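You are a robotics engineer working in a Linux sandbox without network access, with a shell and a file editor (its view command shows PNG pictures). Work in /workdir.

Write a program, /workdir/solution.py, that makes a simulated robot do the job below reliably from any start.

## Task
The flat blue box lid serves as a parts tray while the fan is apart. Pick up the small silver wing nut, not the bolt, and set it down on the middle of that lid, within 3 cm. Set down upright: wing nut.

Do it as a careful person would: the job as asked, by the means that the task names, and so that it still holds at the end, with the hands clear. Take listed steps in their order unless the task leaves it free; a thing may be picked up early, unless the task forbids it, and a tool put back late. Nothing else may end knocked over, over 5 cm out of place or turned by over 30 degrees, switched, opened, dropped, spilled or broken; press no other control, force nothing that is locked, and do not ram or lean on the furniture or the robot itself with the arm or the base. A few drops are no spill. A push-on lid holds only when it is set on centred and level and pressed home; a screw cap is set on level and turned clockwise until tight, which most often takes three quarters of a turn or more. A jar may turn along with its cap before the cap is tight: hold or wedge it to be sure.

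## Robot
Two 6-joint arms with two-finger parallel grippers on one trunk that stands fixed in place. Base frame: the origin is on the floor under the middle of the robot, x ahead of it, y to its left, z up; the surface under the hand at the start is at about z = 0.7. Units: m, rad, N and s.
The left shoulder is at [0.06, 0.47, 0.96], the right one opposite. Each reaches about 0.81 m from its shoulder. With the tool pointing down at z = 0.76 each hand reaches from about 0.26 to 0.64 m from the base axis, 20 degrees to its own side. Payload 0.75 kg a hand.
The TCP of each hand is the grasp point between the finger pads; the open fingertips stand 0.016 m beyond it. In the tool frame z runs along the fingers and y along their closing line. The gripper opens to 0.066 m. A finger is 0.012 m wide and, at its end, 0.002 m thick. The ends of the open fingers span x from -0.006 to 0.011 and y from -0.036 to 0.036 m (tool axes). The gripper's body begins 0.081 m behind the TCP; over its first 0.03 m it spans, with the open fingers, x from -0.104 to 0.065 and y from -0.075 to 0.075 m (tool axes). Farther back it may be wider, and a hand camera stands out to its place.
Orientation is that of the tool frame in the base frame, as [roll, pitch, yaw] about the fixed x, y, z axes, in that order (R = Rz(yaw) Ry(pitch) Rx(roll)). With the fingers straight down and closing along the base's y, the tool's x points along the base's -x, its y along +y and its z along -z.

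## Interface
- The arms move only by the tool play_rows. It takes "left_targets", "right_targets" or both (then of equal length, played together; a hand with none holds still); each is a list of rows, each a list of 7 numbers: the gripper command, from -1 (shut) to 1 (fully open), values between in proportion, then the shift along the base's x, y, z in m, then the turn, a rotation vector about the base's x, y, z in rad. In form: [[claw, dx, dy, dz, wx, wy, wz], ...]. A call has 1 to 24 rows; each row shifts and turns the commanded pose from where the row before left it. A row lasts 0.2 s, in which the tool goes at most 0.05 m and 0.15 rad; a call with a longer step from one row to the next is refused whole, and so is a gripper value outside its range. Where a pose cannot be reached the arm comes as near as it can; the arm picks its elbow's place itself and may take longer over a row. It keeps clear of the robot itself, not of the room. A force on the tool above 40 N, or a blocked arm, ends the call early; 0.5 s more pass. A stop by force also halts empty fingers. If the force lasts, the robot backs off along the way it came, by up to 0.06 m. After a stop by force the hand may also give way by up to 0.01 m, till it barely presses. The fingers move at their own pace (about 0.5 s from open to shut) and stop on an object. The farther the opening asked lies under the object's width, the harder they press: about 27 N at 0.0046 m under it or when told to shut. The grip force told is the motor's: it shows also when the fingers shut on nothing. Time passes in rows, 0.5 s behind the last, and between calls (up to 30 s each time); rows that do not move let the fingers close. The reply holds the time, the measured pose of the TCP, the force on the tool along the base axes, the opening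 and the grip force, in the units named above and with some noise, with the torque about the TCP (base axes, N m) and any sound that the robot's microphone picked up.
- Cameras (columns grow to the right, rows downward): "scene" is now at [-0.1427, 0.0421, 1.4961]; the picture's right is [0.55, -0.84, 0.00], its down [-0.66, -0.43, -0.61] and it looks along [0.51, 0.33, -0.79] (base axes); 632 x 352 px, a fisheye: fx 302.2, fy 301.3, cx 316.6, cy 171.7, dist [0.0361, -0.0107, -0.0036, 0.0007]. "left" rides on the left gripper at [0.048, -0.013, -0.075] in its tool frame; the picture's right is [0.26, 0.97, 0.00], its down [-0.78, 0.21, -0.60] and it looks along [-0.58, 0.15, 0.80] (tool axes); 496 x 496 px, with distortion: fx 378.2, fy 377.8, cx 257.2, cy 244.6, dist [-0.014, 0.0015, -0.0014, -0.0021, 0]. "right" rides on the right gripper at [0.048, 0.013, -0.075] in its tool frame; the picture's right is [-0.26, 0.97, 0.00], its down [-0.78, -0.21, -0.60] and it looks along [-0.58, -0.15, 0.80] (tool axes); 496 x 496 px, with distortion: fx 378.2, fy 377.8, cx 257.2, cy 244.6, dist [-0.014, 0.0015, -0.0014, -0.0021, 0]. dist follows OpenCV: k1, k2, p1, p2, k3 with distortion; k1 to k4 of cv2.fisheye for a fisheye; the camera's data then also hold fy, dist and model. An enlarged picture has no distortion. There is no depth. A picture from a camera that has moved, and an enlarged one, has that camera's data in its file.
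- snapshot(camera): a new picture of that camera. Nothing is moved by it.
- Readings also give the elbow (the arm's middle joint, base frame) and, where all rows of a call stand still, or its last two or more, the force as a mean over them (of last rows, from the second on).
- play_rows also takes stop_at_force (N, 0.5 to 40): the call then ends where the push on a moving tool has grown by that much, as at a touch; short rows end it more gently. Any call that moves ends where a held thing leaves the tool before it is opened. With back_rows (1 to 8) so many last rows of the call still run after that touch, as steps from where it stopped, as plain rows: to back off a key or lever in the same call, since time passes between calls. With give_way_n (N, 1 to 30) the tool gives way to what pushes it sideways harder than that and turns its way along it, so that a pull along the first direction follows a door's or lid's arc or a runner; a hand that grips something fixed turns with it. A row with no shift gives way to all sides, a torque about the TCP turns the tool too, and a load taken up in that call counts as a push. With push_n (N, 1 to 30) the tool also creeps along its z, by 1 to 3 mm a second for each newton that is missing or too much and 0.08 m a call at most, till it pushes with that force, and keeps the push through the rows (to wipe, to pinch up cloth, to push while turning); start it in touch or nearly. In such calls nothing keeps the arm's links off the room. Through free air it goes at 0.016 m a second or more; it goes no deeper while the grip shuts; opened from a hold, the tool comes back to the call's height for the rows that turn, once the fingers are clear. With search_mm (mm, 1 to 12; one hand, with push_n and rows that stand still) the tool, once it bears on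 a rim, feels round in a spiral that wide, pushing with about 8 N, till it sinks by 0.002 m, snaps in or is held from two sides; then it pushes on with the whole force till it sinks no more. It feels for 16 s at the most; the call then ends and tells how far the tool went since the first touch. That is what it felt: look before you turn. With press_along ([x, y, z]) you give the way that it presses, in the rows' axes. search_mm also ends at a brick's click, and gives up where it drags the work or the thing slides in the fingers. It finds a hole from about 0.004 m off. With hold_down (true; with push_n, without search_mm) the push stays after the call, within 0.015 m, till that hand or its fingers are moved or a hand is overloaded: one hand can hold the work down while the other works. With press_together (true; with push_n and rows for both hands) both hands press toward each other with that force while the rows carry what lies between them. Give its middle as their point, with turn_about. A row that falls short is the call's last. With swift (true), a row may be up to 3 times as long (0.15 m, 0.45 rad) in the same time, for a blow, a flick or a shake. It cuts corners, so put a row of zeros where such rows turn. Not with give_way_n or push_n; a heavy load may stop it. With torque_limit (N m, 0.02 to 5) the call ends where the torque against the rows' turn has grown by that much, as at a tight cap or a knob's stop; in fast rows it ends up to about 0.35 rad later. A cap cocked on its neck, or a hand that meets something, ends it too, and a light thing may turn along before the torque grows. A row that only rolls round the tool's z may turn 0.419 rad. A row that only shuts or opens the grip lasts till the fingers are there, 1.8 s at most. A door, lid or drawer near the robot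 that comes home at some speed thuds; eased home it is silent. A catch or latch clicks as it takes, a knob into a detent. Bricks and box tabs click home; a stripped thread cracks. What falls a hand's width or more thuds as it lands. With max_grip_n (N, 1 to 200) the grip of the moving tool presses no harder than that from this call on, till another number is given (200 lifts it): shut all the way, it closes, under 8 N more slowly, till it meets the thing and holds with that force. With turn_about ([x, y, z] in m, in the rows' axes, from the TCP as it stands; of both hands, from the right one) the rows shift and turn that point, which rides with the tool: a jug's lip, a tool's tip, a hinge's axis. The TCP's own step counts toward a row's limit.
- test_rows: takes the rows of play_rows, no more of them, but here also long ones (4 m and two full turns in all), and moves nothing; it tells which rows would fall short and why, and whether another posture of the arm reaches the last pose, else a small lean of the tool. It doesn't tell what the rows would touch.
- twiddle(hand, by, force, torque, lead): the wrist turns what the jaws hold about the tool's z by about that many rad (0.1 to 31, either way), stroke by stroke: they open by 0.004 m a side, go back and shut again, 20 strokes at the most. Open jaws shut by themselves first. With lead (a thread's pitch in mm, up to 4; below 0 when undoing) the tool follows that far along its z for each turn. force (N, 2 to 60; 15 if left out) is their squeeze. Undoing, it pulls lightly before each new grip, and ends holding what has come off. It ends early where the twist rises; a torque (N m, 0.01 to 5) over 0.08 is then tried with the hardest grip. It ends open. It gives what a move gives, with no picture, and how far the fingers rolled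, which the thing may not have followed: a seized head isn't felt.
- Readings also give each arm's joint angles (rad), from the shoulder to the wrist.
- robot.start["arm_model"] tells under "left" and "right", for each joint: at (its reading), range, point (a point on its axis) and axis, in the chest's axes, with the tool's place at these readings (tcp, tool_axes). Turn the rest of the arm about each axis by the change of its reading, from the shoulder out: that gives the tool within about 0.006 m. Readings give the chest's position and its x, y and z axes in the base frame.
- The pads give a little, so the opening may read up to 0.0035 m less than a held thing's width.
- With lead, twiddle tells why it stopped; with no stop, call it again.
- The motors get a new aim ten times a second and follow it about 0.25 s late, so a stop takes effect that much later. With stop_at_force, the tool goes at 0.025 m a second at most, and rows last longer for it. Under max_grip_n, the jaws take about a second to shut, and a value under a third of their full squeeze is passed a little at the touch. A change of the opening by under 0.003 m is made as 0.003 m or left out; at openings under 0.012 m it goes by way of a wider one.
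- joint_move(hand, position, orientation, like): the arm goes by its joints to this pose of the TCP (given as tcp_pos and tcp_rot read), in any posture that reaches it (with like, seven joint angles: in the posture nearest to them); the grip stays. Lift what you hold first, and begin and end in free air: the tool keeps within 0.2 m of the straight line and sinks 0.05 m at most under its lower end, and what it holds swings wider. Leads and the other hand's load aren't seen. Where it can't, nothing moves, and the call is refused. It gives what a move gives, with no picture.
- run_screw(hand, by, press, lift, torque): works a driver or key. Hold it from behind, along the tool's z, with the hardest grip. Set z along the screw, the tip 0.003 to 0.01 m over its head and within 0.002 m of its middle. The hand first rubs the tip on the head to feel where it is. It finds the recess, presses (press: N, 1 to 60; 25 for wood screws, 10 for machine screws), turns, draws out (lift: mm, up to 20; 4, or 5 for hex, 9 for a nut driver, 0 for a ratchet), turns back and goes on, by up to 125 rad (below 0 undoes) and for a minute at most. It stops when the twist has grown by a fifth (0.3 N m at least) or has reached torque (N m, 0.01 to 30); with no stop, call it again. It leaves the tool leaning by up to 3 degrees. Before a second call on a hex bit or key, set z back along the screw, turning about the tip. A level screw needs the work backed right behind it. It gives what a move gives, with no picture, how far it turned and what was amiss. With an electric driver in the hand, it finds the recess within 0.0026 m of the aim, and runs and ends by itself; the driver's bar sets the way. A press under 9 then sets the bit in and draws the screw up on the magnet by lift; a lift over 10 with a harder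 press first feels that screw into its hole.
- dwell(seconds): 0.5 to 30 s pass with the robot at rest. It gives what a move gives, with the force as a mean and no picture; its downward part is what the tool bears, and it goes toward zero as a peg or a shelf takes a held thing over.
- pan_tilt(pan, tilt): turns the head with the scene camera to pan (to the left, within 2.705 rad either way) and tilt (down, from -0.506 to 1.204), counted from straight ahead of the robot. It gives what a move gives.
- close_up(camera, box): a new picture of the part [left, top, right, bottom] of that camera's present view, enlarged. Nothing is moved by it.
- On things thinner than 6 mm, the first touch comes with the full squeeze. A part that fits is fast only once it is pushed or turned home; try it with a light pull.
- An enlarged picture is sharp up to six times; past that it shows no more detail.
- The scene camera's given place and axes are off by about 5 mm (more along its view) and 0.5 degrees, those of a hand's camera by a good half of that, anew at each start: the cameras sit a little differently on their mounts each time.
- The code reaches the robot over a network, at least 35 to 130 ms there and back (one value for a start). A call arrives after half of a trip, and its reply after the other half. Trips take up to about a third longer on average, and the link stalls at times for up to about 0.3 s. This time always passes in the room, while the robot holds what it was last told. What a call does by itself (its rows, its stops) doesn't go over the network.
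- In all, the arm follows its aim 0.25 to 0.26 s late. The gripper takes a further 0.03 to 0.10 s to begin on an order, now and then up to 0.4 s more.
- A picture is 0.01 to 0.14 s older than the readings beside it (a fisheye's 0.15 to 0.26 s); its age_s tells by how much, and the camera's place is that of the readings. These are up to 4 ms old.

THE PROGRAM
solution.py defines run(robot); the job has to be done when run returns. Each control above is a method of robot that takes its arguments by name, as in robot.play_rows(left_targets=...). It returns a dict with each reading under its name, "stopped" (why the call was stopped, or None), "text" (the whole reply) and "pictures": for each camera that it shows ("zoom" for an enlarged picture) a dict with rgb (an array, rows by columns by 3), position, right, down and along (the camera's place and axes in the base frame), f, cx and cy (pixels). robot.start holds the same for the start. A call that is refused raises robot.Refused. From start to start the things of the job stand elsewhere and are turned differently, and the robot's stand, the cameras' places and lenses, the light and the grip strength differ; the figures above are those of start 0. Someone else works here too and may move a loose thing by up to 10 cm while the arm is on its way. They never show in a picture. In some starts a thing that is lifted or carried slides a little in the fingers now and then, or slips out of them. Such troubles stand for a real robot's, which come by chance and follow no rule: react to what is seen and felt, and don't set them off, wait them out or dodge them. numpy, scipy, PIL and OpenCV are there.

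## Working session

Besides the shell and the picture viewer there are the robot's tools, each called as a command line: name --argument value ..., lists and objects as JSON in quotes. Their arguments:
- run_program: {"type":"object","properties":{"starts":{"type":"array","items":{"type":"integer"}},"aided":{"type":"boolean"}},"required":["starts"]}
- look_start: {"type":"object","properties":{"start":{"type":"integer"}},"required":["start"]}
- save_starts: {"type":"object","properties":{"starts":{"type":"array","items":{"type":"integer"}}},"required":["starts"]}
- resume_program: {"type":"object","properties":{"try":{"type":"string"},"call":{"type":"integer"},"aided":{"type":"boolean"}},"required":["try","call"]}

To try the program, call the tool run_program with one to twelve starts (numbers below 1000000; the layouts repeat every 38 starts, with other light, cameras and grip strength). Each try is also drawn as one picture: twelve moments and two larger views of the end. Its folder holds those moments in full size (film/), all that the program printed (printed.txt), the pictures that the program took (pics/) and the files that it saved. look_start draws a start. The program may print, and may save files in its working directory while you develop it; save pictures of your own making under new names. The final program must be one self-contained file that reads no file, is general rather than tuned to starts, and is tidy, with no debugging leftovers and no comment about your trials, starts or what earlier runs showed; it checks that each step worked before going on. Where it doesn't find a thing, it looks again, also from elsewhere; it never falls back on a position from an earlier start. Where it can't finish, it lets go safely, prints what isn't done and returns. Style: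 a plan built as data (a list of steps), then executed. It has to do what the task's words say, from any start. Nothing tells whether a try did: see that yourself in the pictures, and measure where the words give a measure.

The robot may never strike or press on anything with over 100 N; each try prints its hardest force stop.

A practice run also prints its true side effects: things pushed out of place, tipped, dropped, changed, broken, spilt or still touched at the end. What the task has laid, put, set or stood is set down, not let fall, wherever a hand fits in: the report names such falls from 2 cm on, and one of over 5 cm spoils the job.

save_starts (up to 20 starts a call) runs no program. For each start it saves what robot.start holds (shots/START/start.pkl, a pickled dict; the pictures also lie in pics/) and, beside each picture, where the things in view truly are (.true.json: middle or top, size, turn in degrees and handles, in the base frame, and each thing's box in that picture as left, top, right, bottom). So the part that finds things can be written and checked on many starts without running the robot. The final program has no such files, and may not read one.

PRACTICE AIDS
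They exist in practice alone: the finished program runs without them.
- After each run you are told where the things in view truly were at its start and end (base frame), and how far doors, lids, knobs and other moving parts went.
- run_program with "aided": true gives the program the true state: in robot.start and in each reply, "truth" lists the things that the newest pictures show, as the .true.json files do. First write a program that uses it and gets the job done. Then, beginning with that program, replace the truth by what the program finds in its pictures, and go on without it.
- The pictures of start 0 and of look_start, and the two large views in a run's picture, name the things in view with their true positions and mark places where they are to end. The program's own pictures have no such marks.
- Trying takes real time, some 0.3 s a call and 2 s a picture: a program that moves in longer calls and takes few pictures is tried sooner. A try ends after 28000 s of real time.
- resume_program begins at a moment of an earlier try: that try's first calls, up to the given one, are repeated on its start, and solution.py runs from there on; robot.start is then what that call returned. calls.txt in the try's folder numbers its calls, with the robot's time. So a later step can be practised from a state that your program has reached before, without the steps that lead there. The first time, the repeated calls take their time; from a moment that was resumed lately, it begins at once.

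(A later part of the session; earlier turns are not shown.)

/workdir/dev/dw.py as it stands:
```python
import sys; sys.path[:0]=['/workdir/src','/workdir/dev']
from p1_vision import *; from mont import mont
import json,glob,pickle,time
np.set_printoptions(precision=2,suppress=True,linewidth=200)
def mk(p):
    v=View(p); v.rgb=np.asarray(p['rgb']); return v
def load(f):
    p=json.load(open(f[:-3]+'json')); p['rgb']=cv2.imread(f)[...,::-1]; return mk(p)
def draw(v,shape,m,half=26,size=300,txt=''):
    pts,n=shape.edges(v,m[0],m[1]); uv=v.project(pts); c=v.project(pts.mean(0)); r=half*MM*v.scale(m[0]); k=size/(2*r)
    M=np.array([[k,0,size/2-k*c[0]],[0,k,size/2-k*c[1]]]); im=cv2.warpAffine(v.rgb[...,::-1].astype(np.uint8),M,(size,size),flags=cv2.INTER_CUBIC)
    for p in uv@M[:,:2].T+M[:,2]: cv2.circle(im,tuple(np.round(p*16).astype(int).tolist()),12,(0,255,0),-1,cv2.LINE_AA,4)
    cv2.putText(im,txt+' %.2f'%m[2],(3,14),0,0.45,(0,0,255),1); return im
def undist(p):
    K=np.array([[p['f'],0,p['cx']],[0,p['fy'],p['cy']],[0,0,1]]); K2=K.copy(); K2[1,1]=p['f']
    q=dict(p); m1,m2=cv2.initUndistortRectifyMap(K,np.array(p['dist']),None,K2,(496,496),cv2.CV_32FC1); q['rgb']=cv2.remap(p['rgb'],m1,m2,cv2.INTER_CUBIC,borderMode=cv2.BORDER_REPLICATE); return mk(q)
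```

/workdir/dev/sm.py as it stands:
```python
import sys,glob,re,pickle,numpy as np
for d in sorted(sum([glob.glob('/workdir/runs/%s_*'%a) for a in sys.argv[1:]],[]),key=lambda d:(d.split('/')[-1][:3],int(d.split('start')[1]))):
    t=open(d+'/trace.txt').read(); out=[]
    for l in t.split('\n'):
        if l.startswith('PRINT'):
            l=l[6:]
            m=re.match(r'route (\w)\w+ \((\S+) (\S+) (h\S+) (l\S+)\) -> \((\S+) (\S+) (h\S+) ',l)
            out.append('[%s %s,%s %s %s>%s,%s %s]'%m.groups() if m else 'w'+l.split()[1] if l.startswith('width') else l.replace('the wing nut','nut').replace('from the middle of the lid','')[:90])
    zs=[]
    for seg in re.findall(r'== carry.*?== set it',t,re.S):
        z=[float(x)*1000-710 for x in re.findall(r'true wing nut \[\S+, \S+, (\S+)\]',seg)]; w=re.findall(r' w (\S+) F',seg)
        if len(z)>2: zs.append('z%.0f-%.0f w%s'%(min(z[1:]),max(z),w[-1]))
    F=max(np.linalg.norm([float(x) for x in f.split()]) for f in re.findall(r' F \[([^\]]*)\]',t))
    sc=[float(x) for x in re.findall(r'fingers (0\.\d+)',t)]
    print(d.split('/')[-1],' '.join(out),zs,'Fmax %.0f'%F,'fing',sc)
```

```bash
cd /workdir; cat src/p1_vision.py
```

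```text
"""Carry the wing nut to the middle of the blue box lid and leave it standing there."""
from collections import namedtuple

import cv2
import numpy as np
from scipy.spatial import ConvexHull
from scipy.spatial.transform import Rotation

MM = 0.001
DEG = np.pi / 180
UP = np.array([0.0, 0.0, 1.0])

TABLE_Z = 0.70
LID_HALF = np.array([0.20, 0.145])
LID_CORNER = 0.05
LID_FLOOR = 19 * MM
TIP = np.array([3.7, 0, 16]) * MM  # the middle of the fingertips in the tool frame
FULL_OPENING = 66 * MM

Match = namedtuple("Match", "place turn score")


class Setback(Exception):
    """A step did not work out."""


# ---------------------------------------------------------------- geometry

def length(vector):
    return np.linalg.norm(vector, axis=-1)


def unit(vector):
    return vector / np.maximum(length(vector)[..., None], 1e-12)


def wrap(angle, period=2 * np.pi):
    return (angle + period / 2) % period - period / 2


def bearing(vector):
    return np.arctan2(vector[..., 1], vector[..., 0])


def rotation(vector):
    return Rotation.from_rotvec(vector).as_matrix()


def ring(radius, z, count=32):
    angles = (np.arange(count) + 0.5) * 2 * np.pi / count
    return np.column_stack([radius * np.cos(angles), radius * np.sin(angles), np.full(count, z)])


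class Shape:
    """Convex parts, and closed creases on them, whose visible edges can be drawn for any view."""

    def __init__(self, parts, creases=(), spacing=MM):
        self.parts, self.creases, self.spacing = parts, list(creases), spacing
        self.faces = [np.unique(ConvexHull(part).equations.round(7), axis=0) for part in parts]

    def edges(self, view, place, turn):
        """Points on the visible edges (base frame) and their normals in the picture."""
        loops = []
        for part in self.parts:
            pixels = view.project(part @ turn.T + place).astype(np.float32)
            loops.append(part[cv2.convexHull(pixels, returnPoints=False)[:, 0]])
        points, sides = [], []
        for loop in loops + self.creases:
            side = np.roll(loop, -1, axis=0) - loop
            along = np.append(0, np.cumsum(length(side)))
            marks = np.arange(0, along[-1], self.spacing)
            index = np.searchsorted(along, marks, "right") - 1
            sides.append(unit(side[index]))
            points.append(loop[index] + sides[-1] * (marks - along[index])[:, None])
        points, sides = np.vstack(points), np.vstack(sides)
        sight = unit((view.eye - place) @ turn - points)
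        seen = np.ones(len(points), bool)
        for faces in self.faces:
            gap = points @ faces[:, :3].T + faces[:, 3] + 0.15 * MM
            rate = sight @ faces[:, :3].T + 1e-9
            enter = np.where(rate < 0, -gap / rate, 0).max(axis=1)
            leave = np.where(rate > 0, -gap / rate, np.inf).min(axis=1)
            seen &= leave < enter
        points, sides = points[seen] @ turn.T + place, sides[seen] @ turn.T
        tangents = unit(view.project(points + 0.1 * MM * sides) - view.project(points))
        return points, tangents[:, ::-1] * [1, -1]


def nut_shape():
    """The origin is under the hub, x runs along the wings."""
    hub = np.vstack([ring(8.07, 0), ring(6.05, 8.3), ring(5.55, 8.8)]) * MM
    profile = np.vstack([[(5, 0.7), (15.86, 10.46), (5, 8.45)], ring(3.24, 0, 16)[:, :2] + (15.75, 16.3)])
    wings = [np.array([(side * x, y, z) for x, z in profile for y in (-1.25, 1.25)]) * MM for side in (1, -1)]
    return Shape([hub] + wings, [ring(3.7, 8.8) * MM, ring(5.9, 8.7) * MM, ring(3.7, 0) * MM])


def fingers_shape():
    """The ends of the fully open fingers in the tool frame."""
    corners = np.array([(-1.3, 0, 16), (8.85, 0, 16), (-1.3, 2.6, 16), (8.26, 2.6, 16),
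                        (-13.9, 3.36, -20), (18.7, 3.36, -20), (15.6, 18, -20), (-7, 18, -20)]) * MM
    return Shape([(corners + (0, FULL_OPENING / 2, 0)) * (1, side, 1) for side in (1, -1)], spacing=1.5 * MM)


def lid_shape():
    """The origin is on the table under the middle, x runs along the long side."""
    loops = [ring(LID_CORNER - inset, z) for inset, z in ((0, 12 * MM), (3 * MM, 22 * MM))]
    spread = np.append(LID_HALF - LID_CORNER, 0)
    return Shape([np.vstack([loop + np.sign(loop) * spread for loop in loops])], spacing=10 * MM)


NUT, FINGERS, LID = nut_shape(), fingers_shape(), lid_shape()


def outside_lid(local):
    """How far points, given in the lid's frame, lie outside its outline (below 0: inside)."""
    beyond = np.abs(local[..., :2]) - (LID_HALF - LID_CORNER)
    return length(np.maximum(beyond, 0)) + np.minimum(beyond.max(axis=-1), 0) - LID_CORNER


# ---------------------------------------------------------------- seeing

class View:
    """A picture with its camera."""

    def __init__(self, picture):
        self.eye = np.array(picture["position"], float)
        self.axes = Rotation.from_matrix([picture[key] for key in ("right", "down", "along")]).as_matrix()
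        self.f = picture["f"]
        self.centre = np.array([picture["cx"], picture["cy"]])
        rgb = np.asarray(picture["rgb"], np.float32)
        self.size = np.array(rgb.shape[1::-1])
        self.shade = np.log(cv2.GaussianBlur(rgb, (0, 0), 0.8) + 20)

    def project(self, points):
        local = (points - self.eye) @ self.axes.T
        return self.centre + self.f * local[..., :2] / np.maximum(local[..., 2:], 0.01)

    def on_plane(self, pixel, z):
        ray = np.append((pixel - self.centre) / self.f, 1.0) @ self.axes
        return self.eye + ray * (z - self.eye[2]) / min(ray[2], -0.05)

    def at_height(self, point, z):
        """The point at that height which is seen in the same direction."""
        return self.on_plane(self.project(point), z)

    def scale(self, point):
        """Pixels to a metre at that point."""
        return self.f / max((point - self.eye) @ self.axes[2], 0.01)

    def shows(self, pixels):
        return np.all((pixels >= 2) & (pixels <= self.size - 3), axis=-1)


def sample(image, pixels):
    return cv2.remap(image, pixels.astype(np.float32), None, cv2.INTER_LINEAR, borderMode=cv2.BORDER_REPLICATE)


def clutter(view, spots):
    """The sharpest contrast within a finger's reach of each spot. Bare table has little, a thing has much."""
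    slopes = [cv2.Sobel(cv2.GaussianBlur(view.shade, (0, 0), 1), cv2.CV_32F, *order, scale=1 / 8)
              for order in ((1, 0), (0, 1))]
    disc = np.vstack([ring(radius, 0, 64) for radius in np.arange(1, 45, 3) * MM])
    return sample(np.hypot(*slopes).max(axis=2), view.project(spots[:, None] + disc)).max(axis=1)


def edge_offsets(image, pixels, normals, reach, contrast, dark_inside):
    """For each point the way along its normal to the likeliest edge, and that edge's clearness (0 to 1)."""
    steps = np.arange(-np.ceil(reach) - 1, np.ceil(reach) + 1.1, 0.5)
    spots = pixels[:, None] + steps[None, :, None] * normals[:, None]
    tangents = normals[:, None, ::-1] * [1, -1]
    lines = [np.atleast_3d(sample(image, spots + k * tangents)) for k in (-1.5, 0, 1.5)]
    mean = sum(lines) / 3
    across = mean[:, 2:] - mean[:, :-2]
    along = (lines[2] - lines[0])[:, 1:-1] / 3
    steps = steps[1:-1]
    strength = np.maximum(across.mean(axis=2), 0) if dark_inside else np.sqrt((across ** 2).mean(axis=2))
    askew = np.sqrt((along ** 2).mean(axis=2))
    peak = (strength >= np.roll(strength, 1, axis=1)) & (strength > np.roll(strength, -1, axis=1))
    peak[:, [0, -1]] = False
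    clear = peak * np.maximum(strength - 1.5 * askew, 0) / (strength + contrast)
    best = np.argmax(clear * np.exp(-(steps / reach) ** 2), axis=1).clip(1, len(steps) - 2)
    rows = np.arange(len(pixels))
    left, middle, right = (strength[rows, best + k] for k in (-1, 0, 1))
    shift = 0.25 * (right - left) / np.maximum(2 * middle - left - right, 1e-9)
    return steps[best] + shift.clip(-0.5, 0.5), clear[rows, best]


def quarter(normals):
    """Sorts edges into four directions."""
    return np.round(bearing(normals) * 4 / np.pi).astype(int) % 4


def balanced_mean(values, normals):
    """A mean that is high only if edges of every direction do well: a mere streak or rim gets little."""
    ways = quarter(normals)
    means = [values[ways == way].mean() for way in range(4) if (ways == way).sum() > 3]
    return float(np.exp(np.mean(np.log(np.add(means, 0.02)))))


def fit(view, image, shape, place, turn, doubt, reaches, contrast, dark_inside=False, pivot=np.zeros(3)):
    """Move a shape till its edges lie on the image's.

    doubt: how far off its place (m) and turn (rad) may be; reaches: how far each pass looks for edges (mm).
    """
    change, score = np.zeros(6), 0.0
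    prior = np.diag(1 / np.square(doubt))
    for reach in reaches:
        points, normals = shape.edges(view, place, turn)
        if len(points) < 20:
            return Match(place, turn, 0.0)
        pixels = view.project(points)
        width = np.clip(reach * MM * view.scale(place), 1.5, 60)
        offsets, clear = edge_offsets(image, pixels, normals, width, contrast, dark_inside)
        clear *= view.shows(pixels)
        score = balanced_mean(clear * np.exp(-(offsets / width) ** 2), normals)
        middle = place + turn @ pivot
        motions = list(np.eye(3)) + [np.cross(axis, points - middle) for axis in np.eye(3)]
        slopes = np.column_stack([((view.project(points + 1e-5 * motion) - pixels) * normals).sum(axis=1) / 1e-5
                                  for motion in motions])
        step = np.zeros(6)
        for _ in range(4):
            weight = clear / (1 + ((offsets - slopes @ step) / (0.4 * width)) ** 2) / width ** 2
            step = np.linalg.solve(slopes.T @ (slopes * weight[:, None]) + prior,
                                   slopes.T @ (weight * offsets) - prior @ change)
        change += step
        turn = rotation(step[3:]) @ turn
        place = middle + step[:3] - turn @ pivot
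    return Match(place, turn, score)


def best_of(matches):
    return max(matches, key=lambda match: match.score, default=Match(np.zeros(3), np.eye(3), 0.0))


def match_fingers(view, tcp, turn):
    """The tool's pose as the hand's own camera sees it."""
    shifts = np.array([(x, y, z) for x in (-5, 0, 5) for y in (-3, 3) for z in (-3, 3)]) * MM
    return best_of(fit(view, view.shade, FINGERS, tcp + turn @ shift, turn, [0.005] * 3 + [0.003] * 3,
                       (5, 4, 3, 2, 1.5, 1, 0.6, 0.6), 0.15, dark_inside=True) for shift in shifts)


def match_lid(view):
    """The blue patch of the lid's size. Dark things, as the robot is, may hide a part of it."""
    tint = view.shade[..., 2] - view.shade[..., 0]
    low, high = np.percentile(tint, [45, 94])
    blue = ((tint - low) / max(high - low, 0.3)).astype(np.float32)
    low, high = np.percentile(view.shade[..., 0], [25, 80])
    bright = np.clip((view.shade[..., 0] - low) / (high - low + 1e-6), 0, 1)
    evidence = np.where(blue > 0.6, 1, -bright).astype(np.float32)
    cell = 0.01
    grid = np.stack(np.meshgrid(np.arange(0, 0.9, cell), np.arange(-0.6, 0.7, cell), TABLE_Z + LID_FLOOR), axis=-1)
    pixels = view.project(grid[:, :, 0])
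    evidence = sample(evidence, pixels) * view.shows(pixels)
    span = np.arange(-30, 31) * cell
    around = np.stack(np.meshgrid(span, span, 0), axis=-1)[:, :, 0]
    guesses = []
    for yaw in np.arange(0, 180, 4) * DEG:
        gap = outside_lid(around @ rotation(UP * yaw))
        kernel = np.where(gap < 0, 1.0, -1.0 * (gap < 0.025))
        _, score, _, (u, v) = cv2.minMaxLoc(cv2.filter2D(evidence, -1, kernel, borderType=cv2.BORDER_CONSTANT))
        guesses.append(Match(grid[v, u, 0] - UP * LID_FLOOR, rotation(UP * yaw), score))
    guess = best_of(guesses)
    lid = fit(view, -np.clip(blue, 0.4, 0.95), LID, guess.place, guess.turn, [0.03, 0.03, 0.005, 0.008, 0.008, 0.1],
              (25, 15, 10, 6, 4, 3), 0.07, dark_inside=True)
    return lid._replace(place=view.at_height(lid.place + UP * LID_FLOOR, TABLE_Z + LID_FLOOR) - UP * LID_FLOOR)


def direction_maps(patch):
    """For twelve directions, where the patch has a clearer edge that way than its surroundings."""
    gx, gy = (cv2.Sobel(patch, cv2.CV_32F, *order, scale=1 / 8) for order in ((1, 0), (0, 1)))
    xx, xy, yy = ((a * b).mean(axis=2) for a, b in ((gx, gx), (gx, gy), (gy, gy)))
    strength = np.sqrt(xx + yy) + 1e-9
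    maps = []
    for angle in np.arange(12) * np.pi / 12:
        c, s = np.cos(angle), np.sin(angle)
        share = (c * c * xx + 2 * c * s * xy + s * s * yy) / strength ** 2
        response = cv2.dilate((share ** 4 * strength / (strength + 0.03)).astype(np.float32), np.ones((2, 2)))
        maps.append(response - 0.8 * cv2.blur(response, (15, 15)))
    return maps


def nut_guesses(view, turns, floor):
    """For each part of the picture and each turn, where a resting nut's edges match best."""
    def hub_at(pixel):
        return view.on_plane(pixel, floor(view.on_plane(pixel, TABLE_Z + LID_FLOOR + 8 * MM)) + 8 * MM)

    count = np.ceil(view.size / (0.24 * view.f)).astype(int)
    cell, rim = view.size / count, 60
    for index in np.ndindex(*count):
        middle = (np.array(index) + 0.5) * cell
        spot = hub_at(middle)
        zoom = 2.2 / MM / view.scale(spot)
        if not 0.1 < zoom < 2.5:
            continue
        span = np.ceil(cell * zoom).astype(int)
        grid = np.stack(np.meshgrid(*(np.arange(n + 2 * rim) - rim - n / 2 for n in span)), axis=-1)
        maps = direction_maps(sample(cv2.GaussianBlur(view.shade, (0, 0), 0.5 / zoom), middle + grid / zoom))
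        for turn in turns:
            place = spot - UP * (8 * MM + (np.vstack(NUT.parts) @ turn[2]).min())
            points, normals = NUT.edges(view, place, turn)
            shifts = (np.round((view.project(points) - middle) * zoom).astype(int) + rim).clip(0, 2 * rim)
            totals = np.zeros((4, *span[::-1]), np.float32)
            for (u, v), way, k in zip(shifts, quarter(normals), np.round(bearing(normals) * 12 / np.pi).astype(int)):
                totals[way] += maps[k % 12][v:v + span[1], u:u + span[0]]
            _, score, _, corner = cv2.minMaxLoc(np.sqrt(np.maximum(totals, 0)).sum(axis=0) ** 2)
            there = hub_at(middle + (np.array(corner) - span / 2 - 0.5) / zoom)
            yield Match(place + there - spot, turn, score / np.sqrt(len(points) + 1))


def fit_nut(view, guess):
    return fit(view, view.shade, NUT, guess.place, guess.turn, [0.008] * 3 + [0.06, 0.06, 0.2],
               (1.5, 1.2, 1, 0.8, 0.6, 0.5, 0.5), 0.012, pivot=10 * MM * UP)


def match_nut(view, turns, floor, tries=12, last=None):
    """The best match of the wing nut, resting in one of these turns on the height that floor(point) gives."""
    kept = []
    for guess in sorted(nut_guesses(view, turns, floor), key=lambda match: -match.score):
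        there = [other.turn for other in kept if length(guess.place - other.place) < 15 * MM]
        alike = any(guess.turn[:, 2] @ turn[:, 2] > 0.9 and abs(guess.turn[:, 0] @ turn[:, 0]) > 0.96 for turn in there)
        if len(there) < 3 and not alike:
            kept.append(guess)
        if len(kept) == tries:
            break
    best = best_of(fit_nut(view, guess) for guess in kept + [last] if guess)
    swung = [best._replace(turn=rotation(UP * yaw * DEG) @ best.turn) for yaw in (-20, -10, 0, 10, 20)]
    return best_of([best] + [fit_nut(view, guess) for guess in swung])
```

```bash
cd /workdir; cat src/p2_arm.py; cat src/trace.py; cat build.sh
```

```text
# ---------------------------------------------------------------- cameras and arms

class Camera:
    """Takes enlarged pictures of chosen places. Its pose is kept in the frame of what carries it."""

    def __init__(self, robot, name, picture, carrier=(np.zeros(3), np.eye(3))):
        view, (origin, turn) = View(picture), carrier
        self.robot, self.name = robot, name
        self.fisheye = picture.get("model") == "fisheye"
        self.f, self.centre, self.size = view.f, view.centre, view.size
        self.eye, self.axes = (view.eye - origin) @ turn, view.axes @ turn

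    def part(self, box):
        reply = self.robot.close_up(camera=self.name, box=[int(round(side)) for side in box])
        return View(reply["pictures"]["zoom"])

    def whole(self):
        return self.part([0, 0, *self.size])

    def around(self, point, radius):
        """What lies within radius of a point that is given in the carrier's frame."""
        ray = self.axes @ (point - self.eye)
        angle = np.arctan2(length(ray[:2]), ray[2])
        pixel = self.centre + self.f * unit(ray[:2]) * (angle if self.fisheye else np.tan(min(angle, 1.2)))
        half = np.clip(self.f * radius / length(ray), self.size.max() / 12, self.size / 2)
        pixel = np.clip(pixel, half, self.size - half)
        return self.part([*(pixel - half), *(pixel + half)])


def stance(tip, heading=0.0, lean=0.0):
    """A hand's pose as five numbers: its fingertips' place, the way its camera faces, and how far the
    fingers point that way instead of down. The fingers close level, across the heading."""
    return np.stack(np.broadcast_arrays(*np.moveaxis(np.asarray(tip, float), -1, 0), heading, lean), axis=-1)


def raised(pose, height):
    return pose + [0, 0, height, 0, 0]


def drawn_back(pose, gap):
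    return pose - np.append(gap * tool_pose(pose)[1][:, 2], [0, 0])


def euler(axes, *angles):
    angles = np.stack(angles, axis=-1)
    return Rotation.from_euler(axes, angles.reshape(-1, len(axes))).as_matrix().reshape(angles.shape[:-1] + (3, 3))


def tool_pose(pose):
    turn = euler("ZY", pose[..., 3], np.pi - pose[..., 4])
    return pose[..., :3] - turn @ TIP, turn


def path_through(poses, step=0.04, swing=0.13):
    """The stances on straight lines through these, without the first."""
    path = []
    for here, there in zip(poses, poses[1:]):
        count = np.ceil(max(length((there - here)[:3]) / step, length((there - here)[3:]) / swing))
        path.extend(np.linspace(here, there, int(count) + 1)[1:])


def rows_between(start, end, claw, step=0.045, swing=0.14):
    shift, turn = end[0] - start[0], Rotation.from_matrix(end[1] @ start[1].T).as_rotvec()
    count = int(np.ceil(max(length(shift) / step, length(turn) / swing, 1)))
    return [[claw, *(shift / count).tolist(), *(turn / count).tolist()]] * count


class Arm:
    """One arm. Its joints (waist, shoulder, elbow, twist, pitch, roll) sag and stick, so each is aimed past
    its goal by what it has been seen to lack."""

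    STICKING = np.array([3, 19, 7, 3, 4, 3]) * 1e-3
    LEAST_MOVE = np.array([0.8, 0.8, 0.8, 3, 3, 3]) * 1e-3

    def __init__(self, robot, name):
        self.robot, self.name, self.reply = robot, name, robot.start
        model = robot.start["arm_model"][name]
        shoulder, elbow, wrist = np.array(model["point"])[[1, 3, 5]]
        self.shoulder = shoulder + robot.start["chest position"]
        self.upper, self.fore, self.hand = length(np.diff([shoulder, elbow, wrist, model["tcp"]], axis=0))
        self.camera = Camera(robot, name, robot.start["pictures"][name], self.pose())
        self.seen_tip = None
        self.claw = 1.0
        self.forget_aim()
        self.shoulder_end = self.aim[1] + model["range"][1][1] - model["at"][1]

    def read(self, what):
        return np.array(self.reply[f"{self.name}_{what}"], float)

    def pose(self):
        return self.read("tcp_pos"), Rotation.from_euler("xyz", self.read("tcp_rot")).as_matrix()

    def in_base(self, point):
        tcp, turn = self.pose()
        return tcp + turn @ point

    def in_tool(self, point):
        tcp, turn = self.pose()
        return (point - tcp) @ turn

    def stance(self):
        tcp, turn = self.pose()
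        waist, _, _, twist, pitch, roll = self.joints(tcp, turn)
        wound = waist - roll - twist * np.cos(pitch)
        heading = wound + wrap(bearing(np.cross(turn[:, 1], UP)) - wound)
        return stance(self.in_base(TIP), heading, -np.arcsin(turn[2, 0]))

    def forget_aim(self):
        self.aim, self.sag = self.joints(*self.pose()), np.zeros(6)

    def joints(self, tcp, turn):
        wrist = tcp - self.hand * turn[..., 2] - self.shoulder
        cosine = (length(wrist) ** 2 - self.upper ** 2 - self.fore ** 2) / (2 * self.upper * self.fore)
        elbow = np.arccos(np.clip(cosine, -1, 1))
        shoulder = (np.arccos(unit(wrist)[..., 2])
                    - np.arctan2(self.fore * np.sin(elbow), self.upper + self.fore * np.cos(elbow)))
        rest = np.swapaxes(euler("ZY", bearing(wrist), shoulder + elbow), -1, -2) @ turn
        return np.stack([bearing(wrist), shoulder, elbow, bearing(rest[..., 2]),
                         np.arccos(np.clip(rest[..., 2, 2], -1, 1)), bearing(rest[..., 2, :] * [-1, 1, 1])], axis=-1)

    def pose_at(self, joints):
        upper = euler("ZY", joints[0], joints[1])
        fore = euler("ZY", joints[0], joints[1] + joints[2])
        turn = fore @ euler("ZYZ", *joints[3:])
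        return self.shoulder + self.upper * upper[:, 2] + self.fore * fore[:, 2] + self.hand * turn[:, 2], turn

    def strain(self, poses):
        """How awkward each stance is: 0 with all joints well inside their range, infinite near its end."""
        _, shoulder, elbow, twist, pitch, roll = np.moveaxis(self.joints(*tool_pose(poses)), -1, 0)
        room = np.array([2 * (self.shoulder_end - 0.11 - shoulder), elbow - 0.68, 2.75 - elbow,
                         2.6 - abs(twist), pitch - 0.2, 2.0 - pitch, 2.9 - abs(roll)])
        return np.where(room < 0, np.inf, np.maximum(1 - room / 0.35, 0) ** 2).sum(axis=0)

    def unwound(self, pose):
        """The same stance, with its heading counted from the arm's own direction."""
        outward = bearing(pose[:3] - self.shoulder)
        return stance(pose[:3], outward + wrap(pose[3] - outward), pose[4])

    def can_follow(self, poses):
        """Whether the way through these stances is smooth for the joints, and clear of the robot itself."""
        poses = [self.stance(), *poses]
        path = path_through(poses)
        if np.isinf(self.strain(path)).any() or (np.abs(np.diff(self.joints(*tool_pose(path)), axis=0)) > 0.7).any():
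            return False
        marks = [self.pose_at(self.aim)] + [tool_pose(pose) for pose in path_through(poses, 1.0, 0.8)]
        rows = [rows_between(a, b, self.claw, np.inf, np.inf)[0] for a, b in zip(marks, marks[1:])]
        return "every row is in reach" in self.robot.test_rows(**{self.name + "_targets": rows})["text"]

    def play(self, rows, **options):
        for first in range(0, len(rows), 24):
            self.reply = self.robot.play_rows(**{self.name + "_targets": rows[first:first + 24]}, **options)
            if self.reply["stopped"] or "out of reach" in self.reply["text"]:
                self.forget_aim()
                raise Setback(f"the {self.name} arm was stopped: {self.reply['stopped'] or 'out of reach'}")

    def play_aims(self, aims):
        marks = [self.pose_at(aim) for aim in [self.aim, *aims]]
        self.play([row for a, b in zip(marks, marks[1:]) for row in rows_between(a, b, self.claw)])
        self.aim = aims[-1]

    def follow(self, goals):
        """Lead the joints through these angles, then learn from where they came to rest."""
        start = here = self.joints(*self.pose())
        aims, way = [self.aim], np.zeros(6)
        for goal in goals:
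            moves = np.abs(goal - here) > self.LEAST_MOVE
            back = moves & (np.sign(goal - here) != way)
            way = np.where(moves, np.sign(goal - here), way)
            if back[:3].any():
                aims.append(np.where(back, here + self.sag + way * self.STICKING, aims[-1]))
            aims.append(np.where(moves, goal + self.sag + way * self.STICKING, aims[-1]))
            here = np.where(moves, goal, here)
        self.play_aims(aims[1:])
        end = self.joints(*self.pose())
        lag = self.aim - end
        self.sag = np.where((np.abs(end - start) > 0.004) & (way != 0), lag - way * self.STICKING,
                            np.clip(self.sag, lag - self.STICKING, lag + self.STICKING))

    def go(self, *poses, within=0.02, step=0.04):
        """Take the hand through these stances, and trim the last till it is read within that distance."""
        self.follow(self.joints(*tool_pose(path_through([self.stance(), *poses], step))))
        for _ in range(4):
            miss = poses[-1][:3] - self.in_base(TIP)
            if length(miss) < within:
                break
            tcp, turn = self.pose()
            self.follow([self.joints(tcp + miss, turn)])

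    def lower_to_touch(self, lowest):
        """Go down toward that point in short steps till the hand no longer follows, then take the pressure off."""
        posture, heights, leads, free_forces = self.stance()[3:], [self.in_base(TIP)[2]], [], []
        while heights[-1] > lowest[2] and len(heights) < 50:
            self.follow([self.joints(*tool_pose(stance([*lowest[:2], heights[-1] - 2 * MM], *posture)))])
            leads.append((self.aim, self.sag))
            heights.append(self.in_base(TIP)[2])
            force = self.read("ft_force")[2]
            if heights[-2] - heights[-1] > 1.2 * MM:
                free_forces.append(force)
            stalled = len(leads) > 3 and heights[-4] - heights[-1] < 2 * MM
            if stalled and force > np.median(free_forces or [10]) + 4:
                aim, self.sag = leads[-4]
                return self.play_aims([aim])
        raise Setback("no surface was felt under the hand")

    def open_to(self, width):
        self.claw = float(2 * width / FULL_OPENING - 1)
        self.play([[self.claw, 0, 0, 0, 0, 0, 0]])

    def holds(self):
        return self.claw == -1 and self.read("gripper_width") > MM

    def look(self, point, radius):
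        return self.camera.around(self.in_tool(point), radius)



# ================= development trace (not part of the program) =================
import pickle as _pk, time as _tm
np.set_printoptions(precision=1, suppress=True, linewidth=200)
_T = dict(truth={}, calls=0, log=[], out=open('trace.txt', 'w'), n=0)
def _p(*a): print(*a, file=_T['out'], flush=True)
def _draw(v, shape, m, half, name):
    pts, n = shape.edges(v, m[0], m[1])
    if not len(pts): return
    uv = v.project(pts); c = v.project(pts.mean(0)); size = 320; k = size / (2 * half * MM * v.scale(m[0]))
    M = np.array([[k, 0, size / 2 - k * c[0]], [0, k, size / 2 - k * c[1]]])
    im = cv2.warpAffine((np.exp(v.shade) - 20).clip(0, 255)[..., ::-1].astype(np.uint8), M, (size, size), flags=cv2.INTER_CUBIC)
    for p in (uv @ M[:, :2].T + M[:, 2]).clip(-1000, 1000): cv2.circle(im, tuple(np.round(p * 16).astype(int).tolist()), 10, (0, 255, 0), -1, cv2.LINE_AA, 4)
    cv2.putText(im, '%d %s %.2f' % (_T['calls'], name, m[2]), (3, 14), 0, 0.5, (0, 0, 255), 1)
    cv2.imwrite('ov_%03d_%s.jpg' % (_T['calls'], name), im)
class _Robot:
    def __init__(s, r): s._r = r; s.start = r.start; s.Refused = r.Refused
    def __getattr__(s, k):
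        f = getattr(s._r, k)
        def g(**kw):
            rep = f(**kw); _T['calls'] += 1
            for t in rep.get('truth', []) or []:
                if isinstance(t, dict) and 'name' in t: _T['truth'][t['name']] = t
            _T['log'].append((k, kw, {a: b for a, b in rep.items() if a != 'pictures'}))
            if k == 'play_rows':
                h = 'left' if 'left_targets' in kw else 'right'
                R = Rotation.from_euler('xyz', rep[h + '_tcp_rot']).as_matrix(); tip = rep[h + '_tcp_pos'] + R @ TIP
                _p('      #%d %s n%d tip' % (_T['calls'], h[0], len(kw[h + '_targets'])), (tip - UP * .7) * 1000, 'w %.1f' % (rep[h + '_gripper_width'] * 1000), 'F', np.array(rep[h + '_ft_force']), 't', rep['time_s'], rep['stopped'] or '', [l for l in rep['text'].split('\n') if 'sound' in l.lower() or 'reach' in l] or '')
            elif k == 'test_rows': _p('      #%d test' % _T['calls'], rep['text'][:150].replace('\n', ' '))
            return rep
        return g
_mn, _ml, _mf, _run, _ex = match_nut, match_lid, match_fingers, run, execute
def match_nut(view, *a, **k):
    t0 = _tm.process_time(); m = _mn(view, *a, **k); t = _T['truth'].get('wing nut')
    _p('   #%d nut %.2f' % (_T['calls'], m.score), (m.place - UP * .7) * 1000, 'yaw %.0f tilt %.1f' % (bearing(m.turn[:, 0]) / DEG, tilt_of(m) / DEG), 'px/mm %.1f cpu %.1f' % (view.scale(m.place) * MM, _tm.process_time() - t0), (t['centre'], t['yaw'], t['tilt']) if t else '')
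    _T.setdefault('nuts', []).append(dict(call=_T['calls'], m=tuple(m), truth=t, last=tuple(a[3]) if len(a) > 3 else None)); _pk.dump(_T['nuts'], open('nuts.pkl', 'wb'))
    _draw(view, NUT, m, 32, 'nut'); return m
def match_lid(view):
    m = _ml(view); t = _T['truth'].get('box lid'); _p('   #%d lid %.2f' % (_T['calls'], m.score), (m.place - UP * .7) * 1000, t['centre'] if t else ''); _draw(view, LID, m, 270, 'lid'); return m
def match_fingers(view, p, R):
    m = _mf(view, p, R); _p('   #%d fingers %.2f' % (_T['calls'], m.score), R.T @ (m.place - p) * 1000); return m
def execute(job, steps):
    def wrapped(s):
        def f(job, **k):
            _p('==', s.name, '#%d' % _T['calls'])
            try: s.action(job, **k)
            except Exception as e: _p('!!', repr(e)); raise
            if s.action.__name__ == 'choose_route':
                r = job.route; f = lambda q: '(%.3f %.3f h%.0f l%.0f)' % (q[0], q[1], q[3] / DEG, q[4] / DEG)
                txt = 'route %s %s -> %s ' % (r.arm.name, f(r.pick), f(r.drop)); _p('  ', txt); print(txt)
            if s.action.__name__ == 'grip': print('width %.1f' % (job.route.arm.read('gripper_width') * 1000), 'bias', job.bias * 1000)
        return s._replace(action=f)
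    return _ex(job, [wrapped(s) for s in steps])
def run(robot):
    try: _run(_Robot(robot))
    finally: _pk.dump(_T['log'], open('log.pkl', 'wb')); print('calls', _T['calls'])
_g0 = _Robot.__getattr__
def _g1(s, k):
    g = _g0(s, k)
    def h(**kw):
        rep = g(**kw)
        if k == 'play_rows':
            for t in rep.get('truth', []) or []:
                key = (t['centre'], t.get('tilt'))
                if t['name'] in ('wing nut', 'box lid', 'bolt') and _T.setdefault('last', {}).get(t['name']) != key:
                    _T['last'][t['name']] = key; _p('                     true', t['name'], t['centre'], t.get('yaw'), t.get('tilt'))
        return rep
    return h
_Robot.__getattr__ = _g1
_print = print
def print(*a, **k):
    _p('PRINT', *a, ) if 'file' not in k else None
    if 'file' in k or not str(a[0]).startswith(('route', 'width', 'calls')): _print(*a, **k)
#!/bin/bash
cd /workdir/src
if [ "$1" = final ]; then cat p1_vision.py p2_arm.py p3_job.py > ../solution.py; else cat p1_vision.py p2_arm.py p3_job.py trace.py "$@" > ../solution.py; fi
python3 -m py_compile ../solution.py && rm -rf ../__pycache__ && wc -l ../solution.py
```

```bash
cd /workdir; python3 dev/mont.py runs/018_start71 3 440 007_scene 008_zoom 009_zoom 015_zoom 027_zoom 036_zoom; cat dev/mont.py
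```

```text
import sys,cv2,numpy as np
def mont(ims,n,size=None,out='/workdir/dev/v.png'):
    if size: ims=[cv2.resize(i,(size,size),interpolation=cv2.INTER_AREA) for i in ims]
    while len(ims)%n: ims.append(np.zeros_like(ims[0]))
    cv2.imwrite(out,np.vstack([np.hstack(ims[i:i+n]) for i in range(0,len(ims),n)]))
if __name__=='__main__':
    d=sys.argv[1]; mont([cv2.imread(f'{d}/pics/{n}.png') for n in sys.argv[4:]],int(sys.argv[2]),int(sys.argv[3]))
```

View /workdir/dev/v.png

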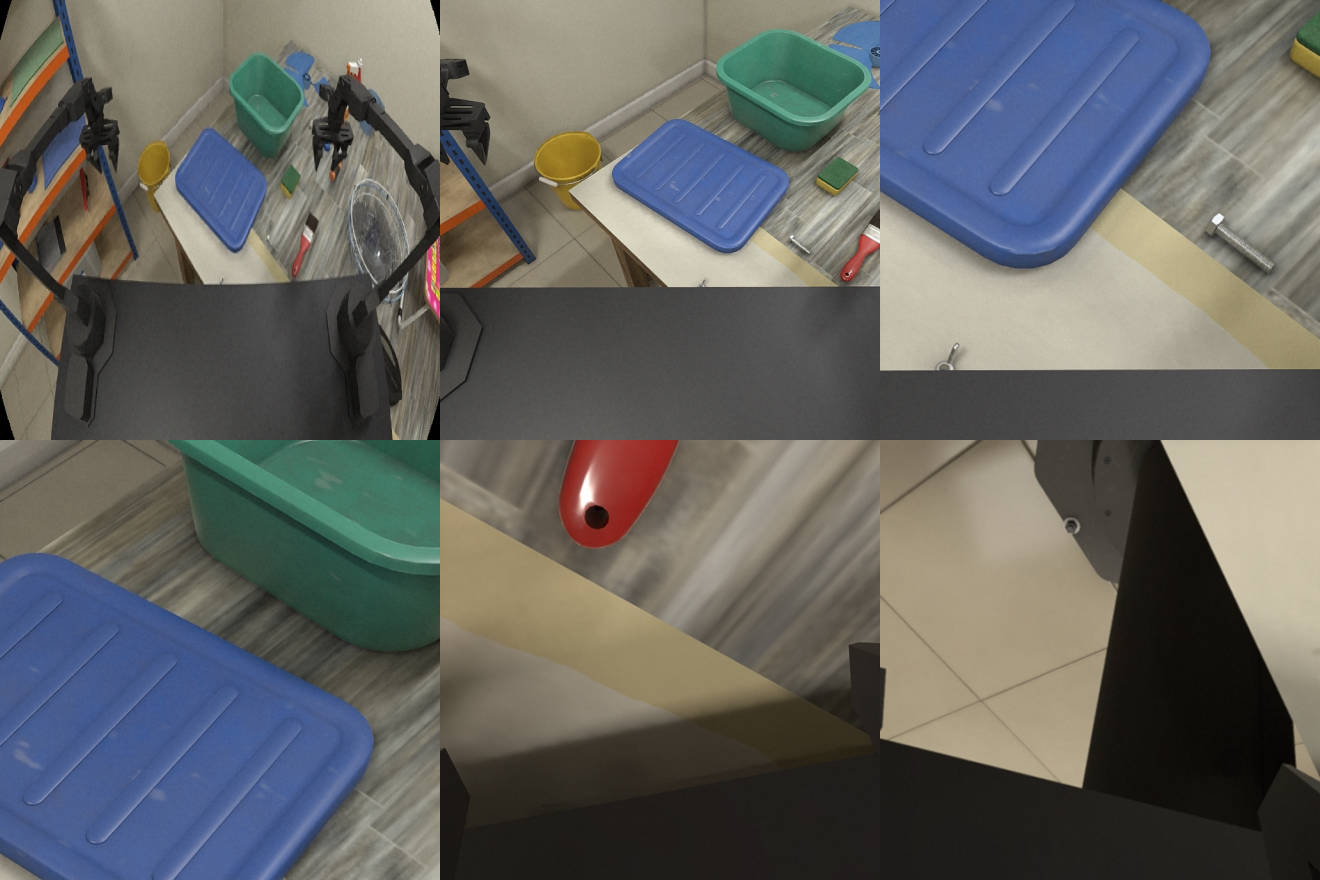

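```bash
cd /workdir; cat dev/ov.py; cat dev/b9.py; cat dev/ds.py; ls dev; ls runs | sed 's/_.*//' | uniq -c | tr '\n' ' '
```

```text
import sys,glob,cv2; sys.path.insert(0,'/workdir/dev'); from mont import mont
fs=[f for d in sys.argv[1:] for f in sorted(glob.glob(d if '*' in d else d+'/ov_*.jpg'))]
mont([cv2.imread(f) for f in fs],6 if len(fs)>10 else 5,256 if len(fs)>10 else 300)
from ds import *
import p1_vision as P
from multiprocessing import Pool
UPRIGHT = [rotation(UP * yaw) for yaw in np.arange(0, 180, 6) * DEG]
def one(e):
    v=load(e['file']); t=e['truth']; L=e['lid']; lp=np.array(L['centre']); lt=rotation(UP*L['yaw']*DEG)
    floor=lambda p: .7+.019*(outside_lid((p-lp)@lt)<0)
    t0=time.process_time()
    if e['last']:
        last=e['last']; turns=[rotation(UP * yaw * DEG) @ last.turn for yaw in (0, -8, 8, -16, 16)]
        m=match_nut(v,turns,lambda _:last.place[2],3,last)
    else: m=match_nut(v,UPRIGHT,floor)
    kind='scene' if e['cam']=='scene' else 'track' if e['last'] else 'look%d'%(v.f>600)
    c=np.array(t['centre']); px=v.project(c); mar=0.025*v.scale(c)
    inside=bool(np.all((px>mar)&(px<v.size-mar))) and e['seen'] and (kind!='scene' or c[0]>0.255)
    return kind,inside,*err(m,t),m.score,e['run'],e['call'],time.process_time()-t0,tuple(m)
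if __name__=='__main__':
    cv2.setNumThreads(1)
    D=[e for e in dataset() if e['truth'] and not (e['run']=='015_start41' and e['call']>240)]
    R=Pool(os.cpu_count()).map(one,D); pickle.dump(R,open('b9.pkl','wb'))
    for kind in ('scene','look0','look1','track'):
        T=[r for r in R if r[0]==kind and r[2]<0.03 and r[1]]; F=[r for r in R if r[0]==kind and r[2]>0.03]
        if not T: continue
        print(kind,len(T),'T',np.percentile([r[4] for r in T],[0,5,50]),'F',np.percentile([r[4] for r in F] or [0],[50,95,100]),'yaw',np.percentile([r[3] for r in T],[50,95,100]),'cpu %.1f'%np.mean([r[7] for r in T]))
        print('   missed',[r[5:7] for r in F if r[1]],'weak',[(*r[5:7],round(r[4],2)) for r in T if r[4]<0.42],'strong false',[(*r[5:7],round(r[4],2)) for r in F if r[4]>0.31])
"""dataset of match_nut calls: picture, truth, result"""
from dw import *
import os,re
def dataset(pats=('014','015','017','018','019','02','03')):
    out=[]
    for d in sorted(sum([glob.glob('/workdir/runs/%s*_*'%p) for p in pats],[])):
        if not os.path.exists(d+'/nuts.pkl'): continue
        log=pickle.load(open(d+'/log.pkl','rb')); nuts=pickle.load(open(d+'/nuts.pkl','rb'))
        zs=sorted(glob.glob(d+'/pics/*_zoom.png'),key=lambda f:int(os.path.basename(f).split('_')[0]))
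        calls=[i+1 for i,l in enumerate(log) if l[0]=='close_up']
        if len(zs)!=len(calls): zs=zs[:len(calls)]
        f=dict(zip(calls,zs))
        for n in nuts:
            if n['call'] not in f: continue
            k,kw,rep=log[n['call']-1]
            tr=[t for t in rep.get('truth') or [] if t['name']=='wing nut']
            lid=[t for l in log[:n['call']] for t in l[2].get('truth') or [] if t['name']=='box lid']
            out.append(dict(file=f[n['call']],cam=kw['camera'],m=Match(*n['m']),truth=n['truth'],seen=bool(tr),last=Match(*n['last']) if n['last'] else None,lid=lid[-1] if lid else None,run=d.split('/')[-1],call=n['call']))
    return out
def err(m,t):
    c=m.place+m.turn[:,2]*0.0095
    return length((c-t['centre'])[:2]), abs(wrap(bearing(m.turn[:,0])-t['yaw']*DEG,np.pi))/DEG
if __name__=='__main__':
    D=dataset(); print(len(D)); G={}
    for e in D:
        if not e['truth']: continue
        p=json.load(open(e['file'][:-3]+'json')); p['rgb']=np.zeros((8,8,3)); v=View(p)
        kind='scene' if e['cam']=='scene' else 'track' if e['last'] else 'look%d'%(v.f>600)
        d,y=err(e['m'],e['truth']); G.setdefault((kind,d<0.03),[]).append((e['m'].score,y,e['run'],e['call']))
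    for k,v in sorted(G.items()):
        s=np.array([x[0] for x in v]); print(k,len(v),np.percentile(s,[0,5,25,50,75,95,100]),'yaw err',np.percentile([x[1] for x in v],[50,95,100]) if k[1] else '')
        print('    ',[(round(x[0],2),x[2],x[3]) for x in (sorted(v)[:5] if k[1] else sorted(v)[-5:])])
a1.py
a2.py
a3.py
a4.py
a5.py
a6.py
a7.py
a8.py
a9.py
arm.py
b1.py
b10.py
b2.py
b3.py
b4.py
b5.py
b6.pkl
b6.py
b7.py
b8.py
b9.pkl
b9.py
base.py
ds.py
dv.py
dw.py
e1.py
e2.py
e3.py
e4.py
e5.py
e6.py
e7.py
ed.py
fin.py
fit0.pkl
fit1.pkl
kin.py
mont.py
ov.py
sc0.png
sc10.png
sc20.png
sc30.png
sm.py
src_v1
tab.py
tab2.py
v.png
vis.py
      1 002       1 004       1 005       1 006       3 007       1 008       4 009      12 010       1 011       2 012      10 013      12 014      12 015       1 016       8 017      12 018 
```

```bash
cd /workdir/dev; cat ed.py; cat b2.py; python3 sm.py 018; grep -n "!!\|true\|route\|==" ../runs/018_start59/trace.txt | cut -c1-160 | head -70
```

```text
def sub(f,a,b):
    f='/workdir/src/'+f; s=open(f).read(); assert s.count(a)==1,(f,a,s.count(a)); open(f,'w').write(s.replace(a,b))
def between(f,a,b,new):
    f='/workdir/src/'+f; s=open(f).read(); assert s.count(a)==1,(f,a,s.count(a)); i=s.index(a); j=s.index(b,i+1) if b else len(s); open(f,'w').write(s[:i]+new+s[j:])
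import sys,pickle,json,time,glob; sys.path[:0]=['/workdir','/workdir/dev']; sys.dont_write_bytecode=True
import solution
from solution import *
np.set_printoptions(precision=3,suppress=True,linewidth=200)
class R:
    def __init__(s,st): s.start=st
    def test_rows(s,**k): return {'text':'every row is in reach'}
d=pickle.load(open('../shots/0/start.pkl','rb'))
j=Job(R(d)); rng=np.random.default_rng(int(sys.argv[1]) if len(sys.argv)>1 else 0)
extra={int(x.split('start')[1]):json.load(open(x+'/truth.json'))[1] for x in glob.glob('../runs/010_*')}
for a in j.arms.values(): a.stance=lambda a=a: PARKS[a.name]
for s in range(38):
    t=extra.get(s,{})
    for c in ['scene','left','right']:
        for th in json.load(open(f'../shots/{s}/pics/000_{c}.true.json'))['things']: t.setdefault(th['name'],th)
    if 'wing nut' not in t: continue
    M=lambda n: Match(np.array([*t[n]['centre'][:2],.7]),rotation(UP*t[n]['yaw']*DEG),1)
    B=np.array([*t['bolt']['centre'][:2],.7]) if 'bolt' in t else np.zeros(3)
    solution.clutter=lambda v,p: np.where(length(p-B)<0.07,0.3,0.05)
    for k in range(4):
        j.nut,j.lid=M('wing nut'),M('box lid'); t0=time.time(); out=''
        if k:
            a=rng.uniform(0,7); p=j.nut.place+0.1*np.array([np.cos(a),np.sin(a),0])
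            if j.beyond_lid(p)<0.02: continue
            j.nut=Match(p,rotation(UP*rng.uniform(0,7)),1)
        try:
          for leg in range(4):
            j.choose_route(); r=j.route; f = lambda q: '(%.3f %.3f h%.0f l%.0f)' % (q[0], q[1], q[3] / DEG, q[4] / DEG)
            out+=' | %s %s->%s%s'%(r.arm.name[0],f(r.pick),f(r.drop),'T' if r.drop[2]<.71 else '')
            if length((r.drop[:2]-j.lid.place[:2]))<0.01: break
            j.nut=Match(r.drop[:3],rotation(UP*(r.drop[3]-r.pick[3]))@j.nut.turn,1)
        except Setback as e: out+=' FAIL %s %s'%(j.nut.place,j.lid.place)
        if 'FAIL' in out or 'T' in out or out.count('|')>2 or (s%12==0 and k==0): print(s,k,out,'%.1fs'%(time.time()-t0))
018_start52 [r 0.243,-0.205 h177 l15>0.348,0.041 h75] Could not come nearer: nut is not where it was. [r 0.293,-0.204 h5 l-15>0.347,0.041 h-90] w11.6 Done: nut stands 3 mm . calls 82 ['z35-39 w11.6'] Fmax 24 fing [0.4]
018_start53 [r 0.310,-0.168 h-43 l-5>0.330,0.010 h-75] Could not come nearer: nut is not where it was. [l 0.339,-0.094 h-39 l30>0.451,0.123 h0] w11.5 Done: nut stands 7 mm . calls 88 ['z38-41 w11.5'] Fmax 27 fing [0.42, 0.42]
018_start54 [r 0.352,-0.171 h196 l0>0.300,0.010 h195] w11.6 [l 0.302,0.012 h-160 l0>0.405,0.114 h-165] Could not hover over nut: nut is not where it was. [l 0.359,-0.028 h-171 l-15>0.406,0.115 h-165] w11.6 Done: nut stands 4 mm . calls 156 ['z37-40 w11.6', 'z41-44 w11.6'] Fmax 31 fing [0.45, 0.34]
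018_start55 [r 0.320,-0.164 h23 l0>0.300,0.010 h15] w11.6 [l 0.301,0.009 h-164 l0>0.348,0.151 h-165] w11.8 Done: nut stands 3 mm . calls 111 ['z38-39 w11.6', 'z41-45 w12.0'] Fmax 25 fing [0.38, 0.45]
018_start56 [r 0.238,-0.053 h-8 l-10>0.300,0.010 h-45] w11.8 [l 0.301,0.012 h-49 l0>0.374,0.234 h-45] w11.8 Done: nut stands 12 mm . calls 175 ['z38-40 w11.8', 'z39-41 w11.8'] Fmax 31 fing [0.35, 0.4]
018_start57 [r 0.402,-0.224 h-75 l-10>0.340,0.035 h-90] Could not come nearer: nut is not where it was. [r 0.322,-0.217 h-73 l-10>0.340,0.035 h-90] w11.8 Done: nut stands 4 mm . calls 75 ['z38-41 w11.8'] Fmax 23 fing [0.41]
018_start58 [r 0.298,-0.131 h151 l20>0.326,0.071 h75] w11.8 Done: nut stands 6 mm . calls 68 ['z37-39 w11.7'] Fmax 23 fing [0.37]
018_start59 [l 0.360,-0.066 h-25 l25>0.326,0.199 h15] Could not come nearer: nut is not where it was. [l 0.397,-0.025 h-198 l-20>0.326,0.199 h-135] Could not put the fingers round the hub: a finger rests on something. [l 0.397,-0.025 h-18 l20>0.323,0.209 h30] w11.5 Done: nut stands 8 mm . calls 124 ['z40-43 w11.5'] Fmax 28 fing [0.44]
018_start60 [r 0.443,-0.148 h-89 l-10>0.360,0.011 h-90] w11.7 [l 0.364,0.009 h90 l-5>0.386,0.157 h90] w11.7 Done: nut stands 2 mm . calls 116 ['z40-40 w11.7', 'z42-43 w11.7'] Fmax 25 fing [0.38, 0.47]
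018_start61 [r 0.369,-0.101 h92 l15>0.300,0.071 h75] w11.7 [l 0.305,0.067 h76 l0>0.408,0.129 h75] w11.7 Done: nut stands 2 mm . calls 107 ['z38-40 w11.7', 'z41-43 w11.7'] Fmax 25 fing [0.4, 0.47]
018_start62 [r 0.289,-0.147 h-45 l0>0.300,0.010 h-45] w11.7 [l 0.303,0.015 h-49 l0>0.391,0.157 h-45] w11.8 Done: nut stands 2 mm . calls 129 ['z38-40 w11.7', 'z40-44 w11.8'] Fmax 36 fing [0.35, 0.44]
018_start71 Could not find nut: nut was not found. Could not find nut: nut was not found. Could not find nut: nut was not found. Could not find nut: nut was not found. Could not find nut: nut was not found. Could not find nut: nut was not found. Could not find nut: nut was not found. Could not find nut: nut was not found. Could not find nut: nut was not found. Could not find nut: nut was not found. Could not find nut: nut was not found. Not done: nut does not stand on the middle of the lid. calls 431 [] Fmax 22 fing []
1:== clear the view #0
4:                     true wing nut [0.368, -0.06, 0.71] 166.0 0
5:                     true box lid [0.333, 0.203, 0.712] -92.0 0
6:                     true bolt [0.45, -0.12, 0.709] -90.0 0
9:== find the lid #6
11:== find the wing nut #7
14:== take the hands clear #9
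15:== choose a hand and a route #9
21:   route left (0.360 -0.066 h-25 l25) -> (0.326 0.199 h15 l25) 
22:PRINT route left (0.360 -0.066 h-25 l25) -> (0.326 0.199 h15 l25) 
23:== see where the fingertips are #14
27:== hover over the wing nut #17
31:== come nearer #20
33:                     true wing nut [0.406, -0.019, 0.71] 162.0 0
36:!! Setback('the wing nut is not where it was')
40:== clear the view #25
43:== find the lid #27
45:== find the wing nut #28
48:== take the hands clear #30
49:== choose a hand and a route #30
54:   route left (0.397 -0.025 h-198 l-20) -> (0.326 0.199 h-135 l-20) 
55:PRINT route left (0.397 -0.025 h-198 l-20) -> (0.326 0.199 h-135 l-20) 
56:== see where the fingertips are #34
57:== hover over the wing nut #34
62:== come nearer #38
65:== come down to the wings #40
68:== put the fingers round the hub #42
76:                     true box lid [0.332, 0.204, 0.712] -92.0 0
78:                     true box lid [0.332, 0.205, 0.712] -92.0 0
85:!! Setback('a finger rests on something')
89:                     true box lid [0.33, 0.213, 0.712] -92.0 0
91:== clear the view #59
95:== find the lid #62
97:== find the wing nut #63
100:== take the hands clear #65
103:== choose a hand and a route #67
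106:   route left (0.397 -0.025 h-18 l20) -> (0.323 0.209 h30 l20) 
107:PRINT route left (0.397 -0.025 h-18 l20) -> (0.323 0.209 h30 l20) 
108:== see where the fingertips are #69
109:== hover over the wing nut #69
113:== come nearer #72
116:== come down to the wings #74
120:== put the fingers round the hub #77
130:                     true box lid [0.329, 0.214, 0.712] -92.0 0
132:                     true box lid [0.329, 0.215, 0.712] -92.0 0
140:== grip the hub #94
142:                     true wing nut [0.406, -0.018, 0.71] 162.0 0
144:== carry the wing nut over the lid #95
146:                     true wing nut [0.405, -0.014, 0.739] 162.0 1
148:                     true wing nut [0.407, -0.019, 0.75] 162.0 1
150:                     true wing nut [0.393, 0.026, 0.752] 171.0 0
152:                     true wing nut [0.375, 0.074, 0.752] 179.0 1
154:                     true wing nut [0.362, 0.12, 0.751] -171.0 1
156:                     true wing nut [0.347, 0.166, 0.751] -163.0 1
158:                     true wing nut [0.331, 0.213, 0.753] -154.0 1
159:== set it down #102
161:                     true wing nut [0.33, 0.215, 0.748] -154.0 1
163:                     true wing nut [0.33, 0.215, 0.745] -154.0 2
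165:                     true wing nut [0.333, 0.211, 0.744] -154.0 1
167:                     true wing nut [0.329, 0.215, 0.741] -154.0 2
169:                     true wing nut [0.332, 0.212, 0.74] -154.0 1
171:                     true wing nut [0.331, 0.213, 0.738] -154.0 1
173:                     true wing nut [0.331, 0.211, 0.736] -154.0 2
175:                     true wing nut [0.332, 0.214, 0.734] -154.0 1
177:                     true wing nut [0.33, 0.214, 0.732] -154.0 1
179:                     true wing nut [0.331, 0.213, 0.729] -154.0 1
181:                     true wing nut [0.333, 0.21, 0.729] -154.0 1
183:                     true wing nut [0.334, 0.21, 0.729] -154.0 0
185:                     true wing nut [0.331, 0.212, 0.729] -153.0 0
186:                     true box lid [0.328, 0.217, 0.712] -92.0 0
```

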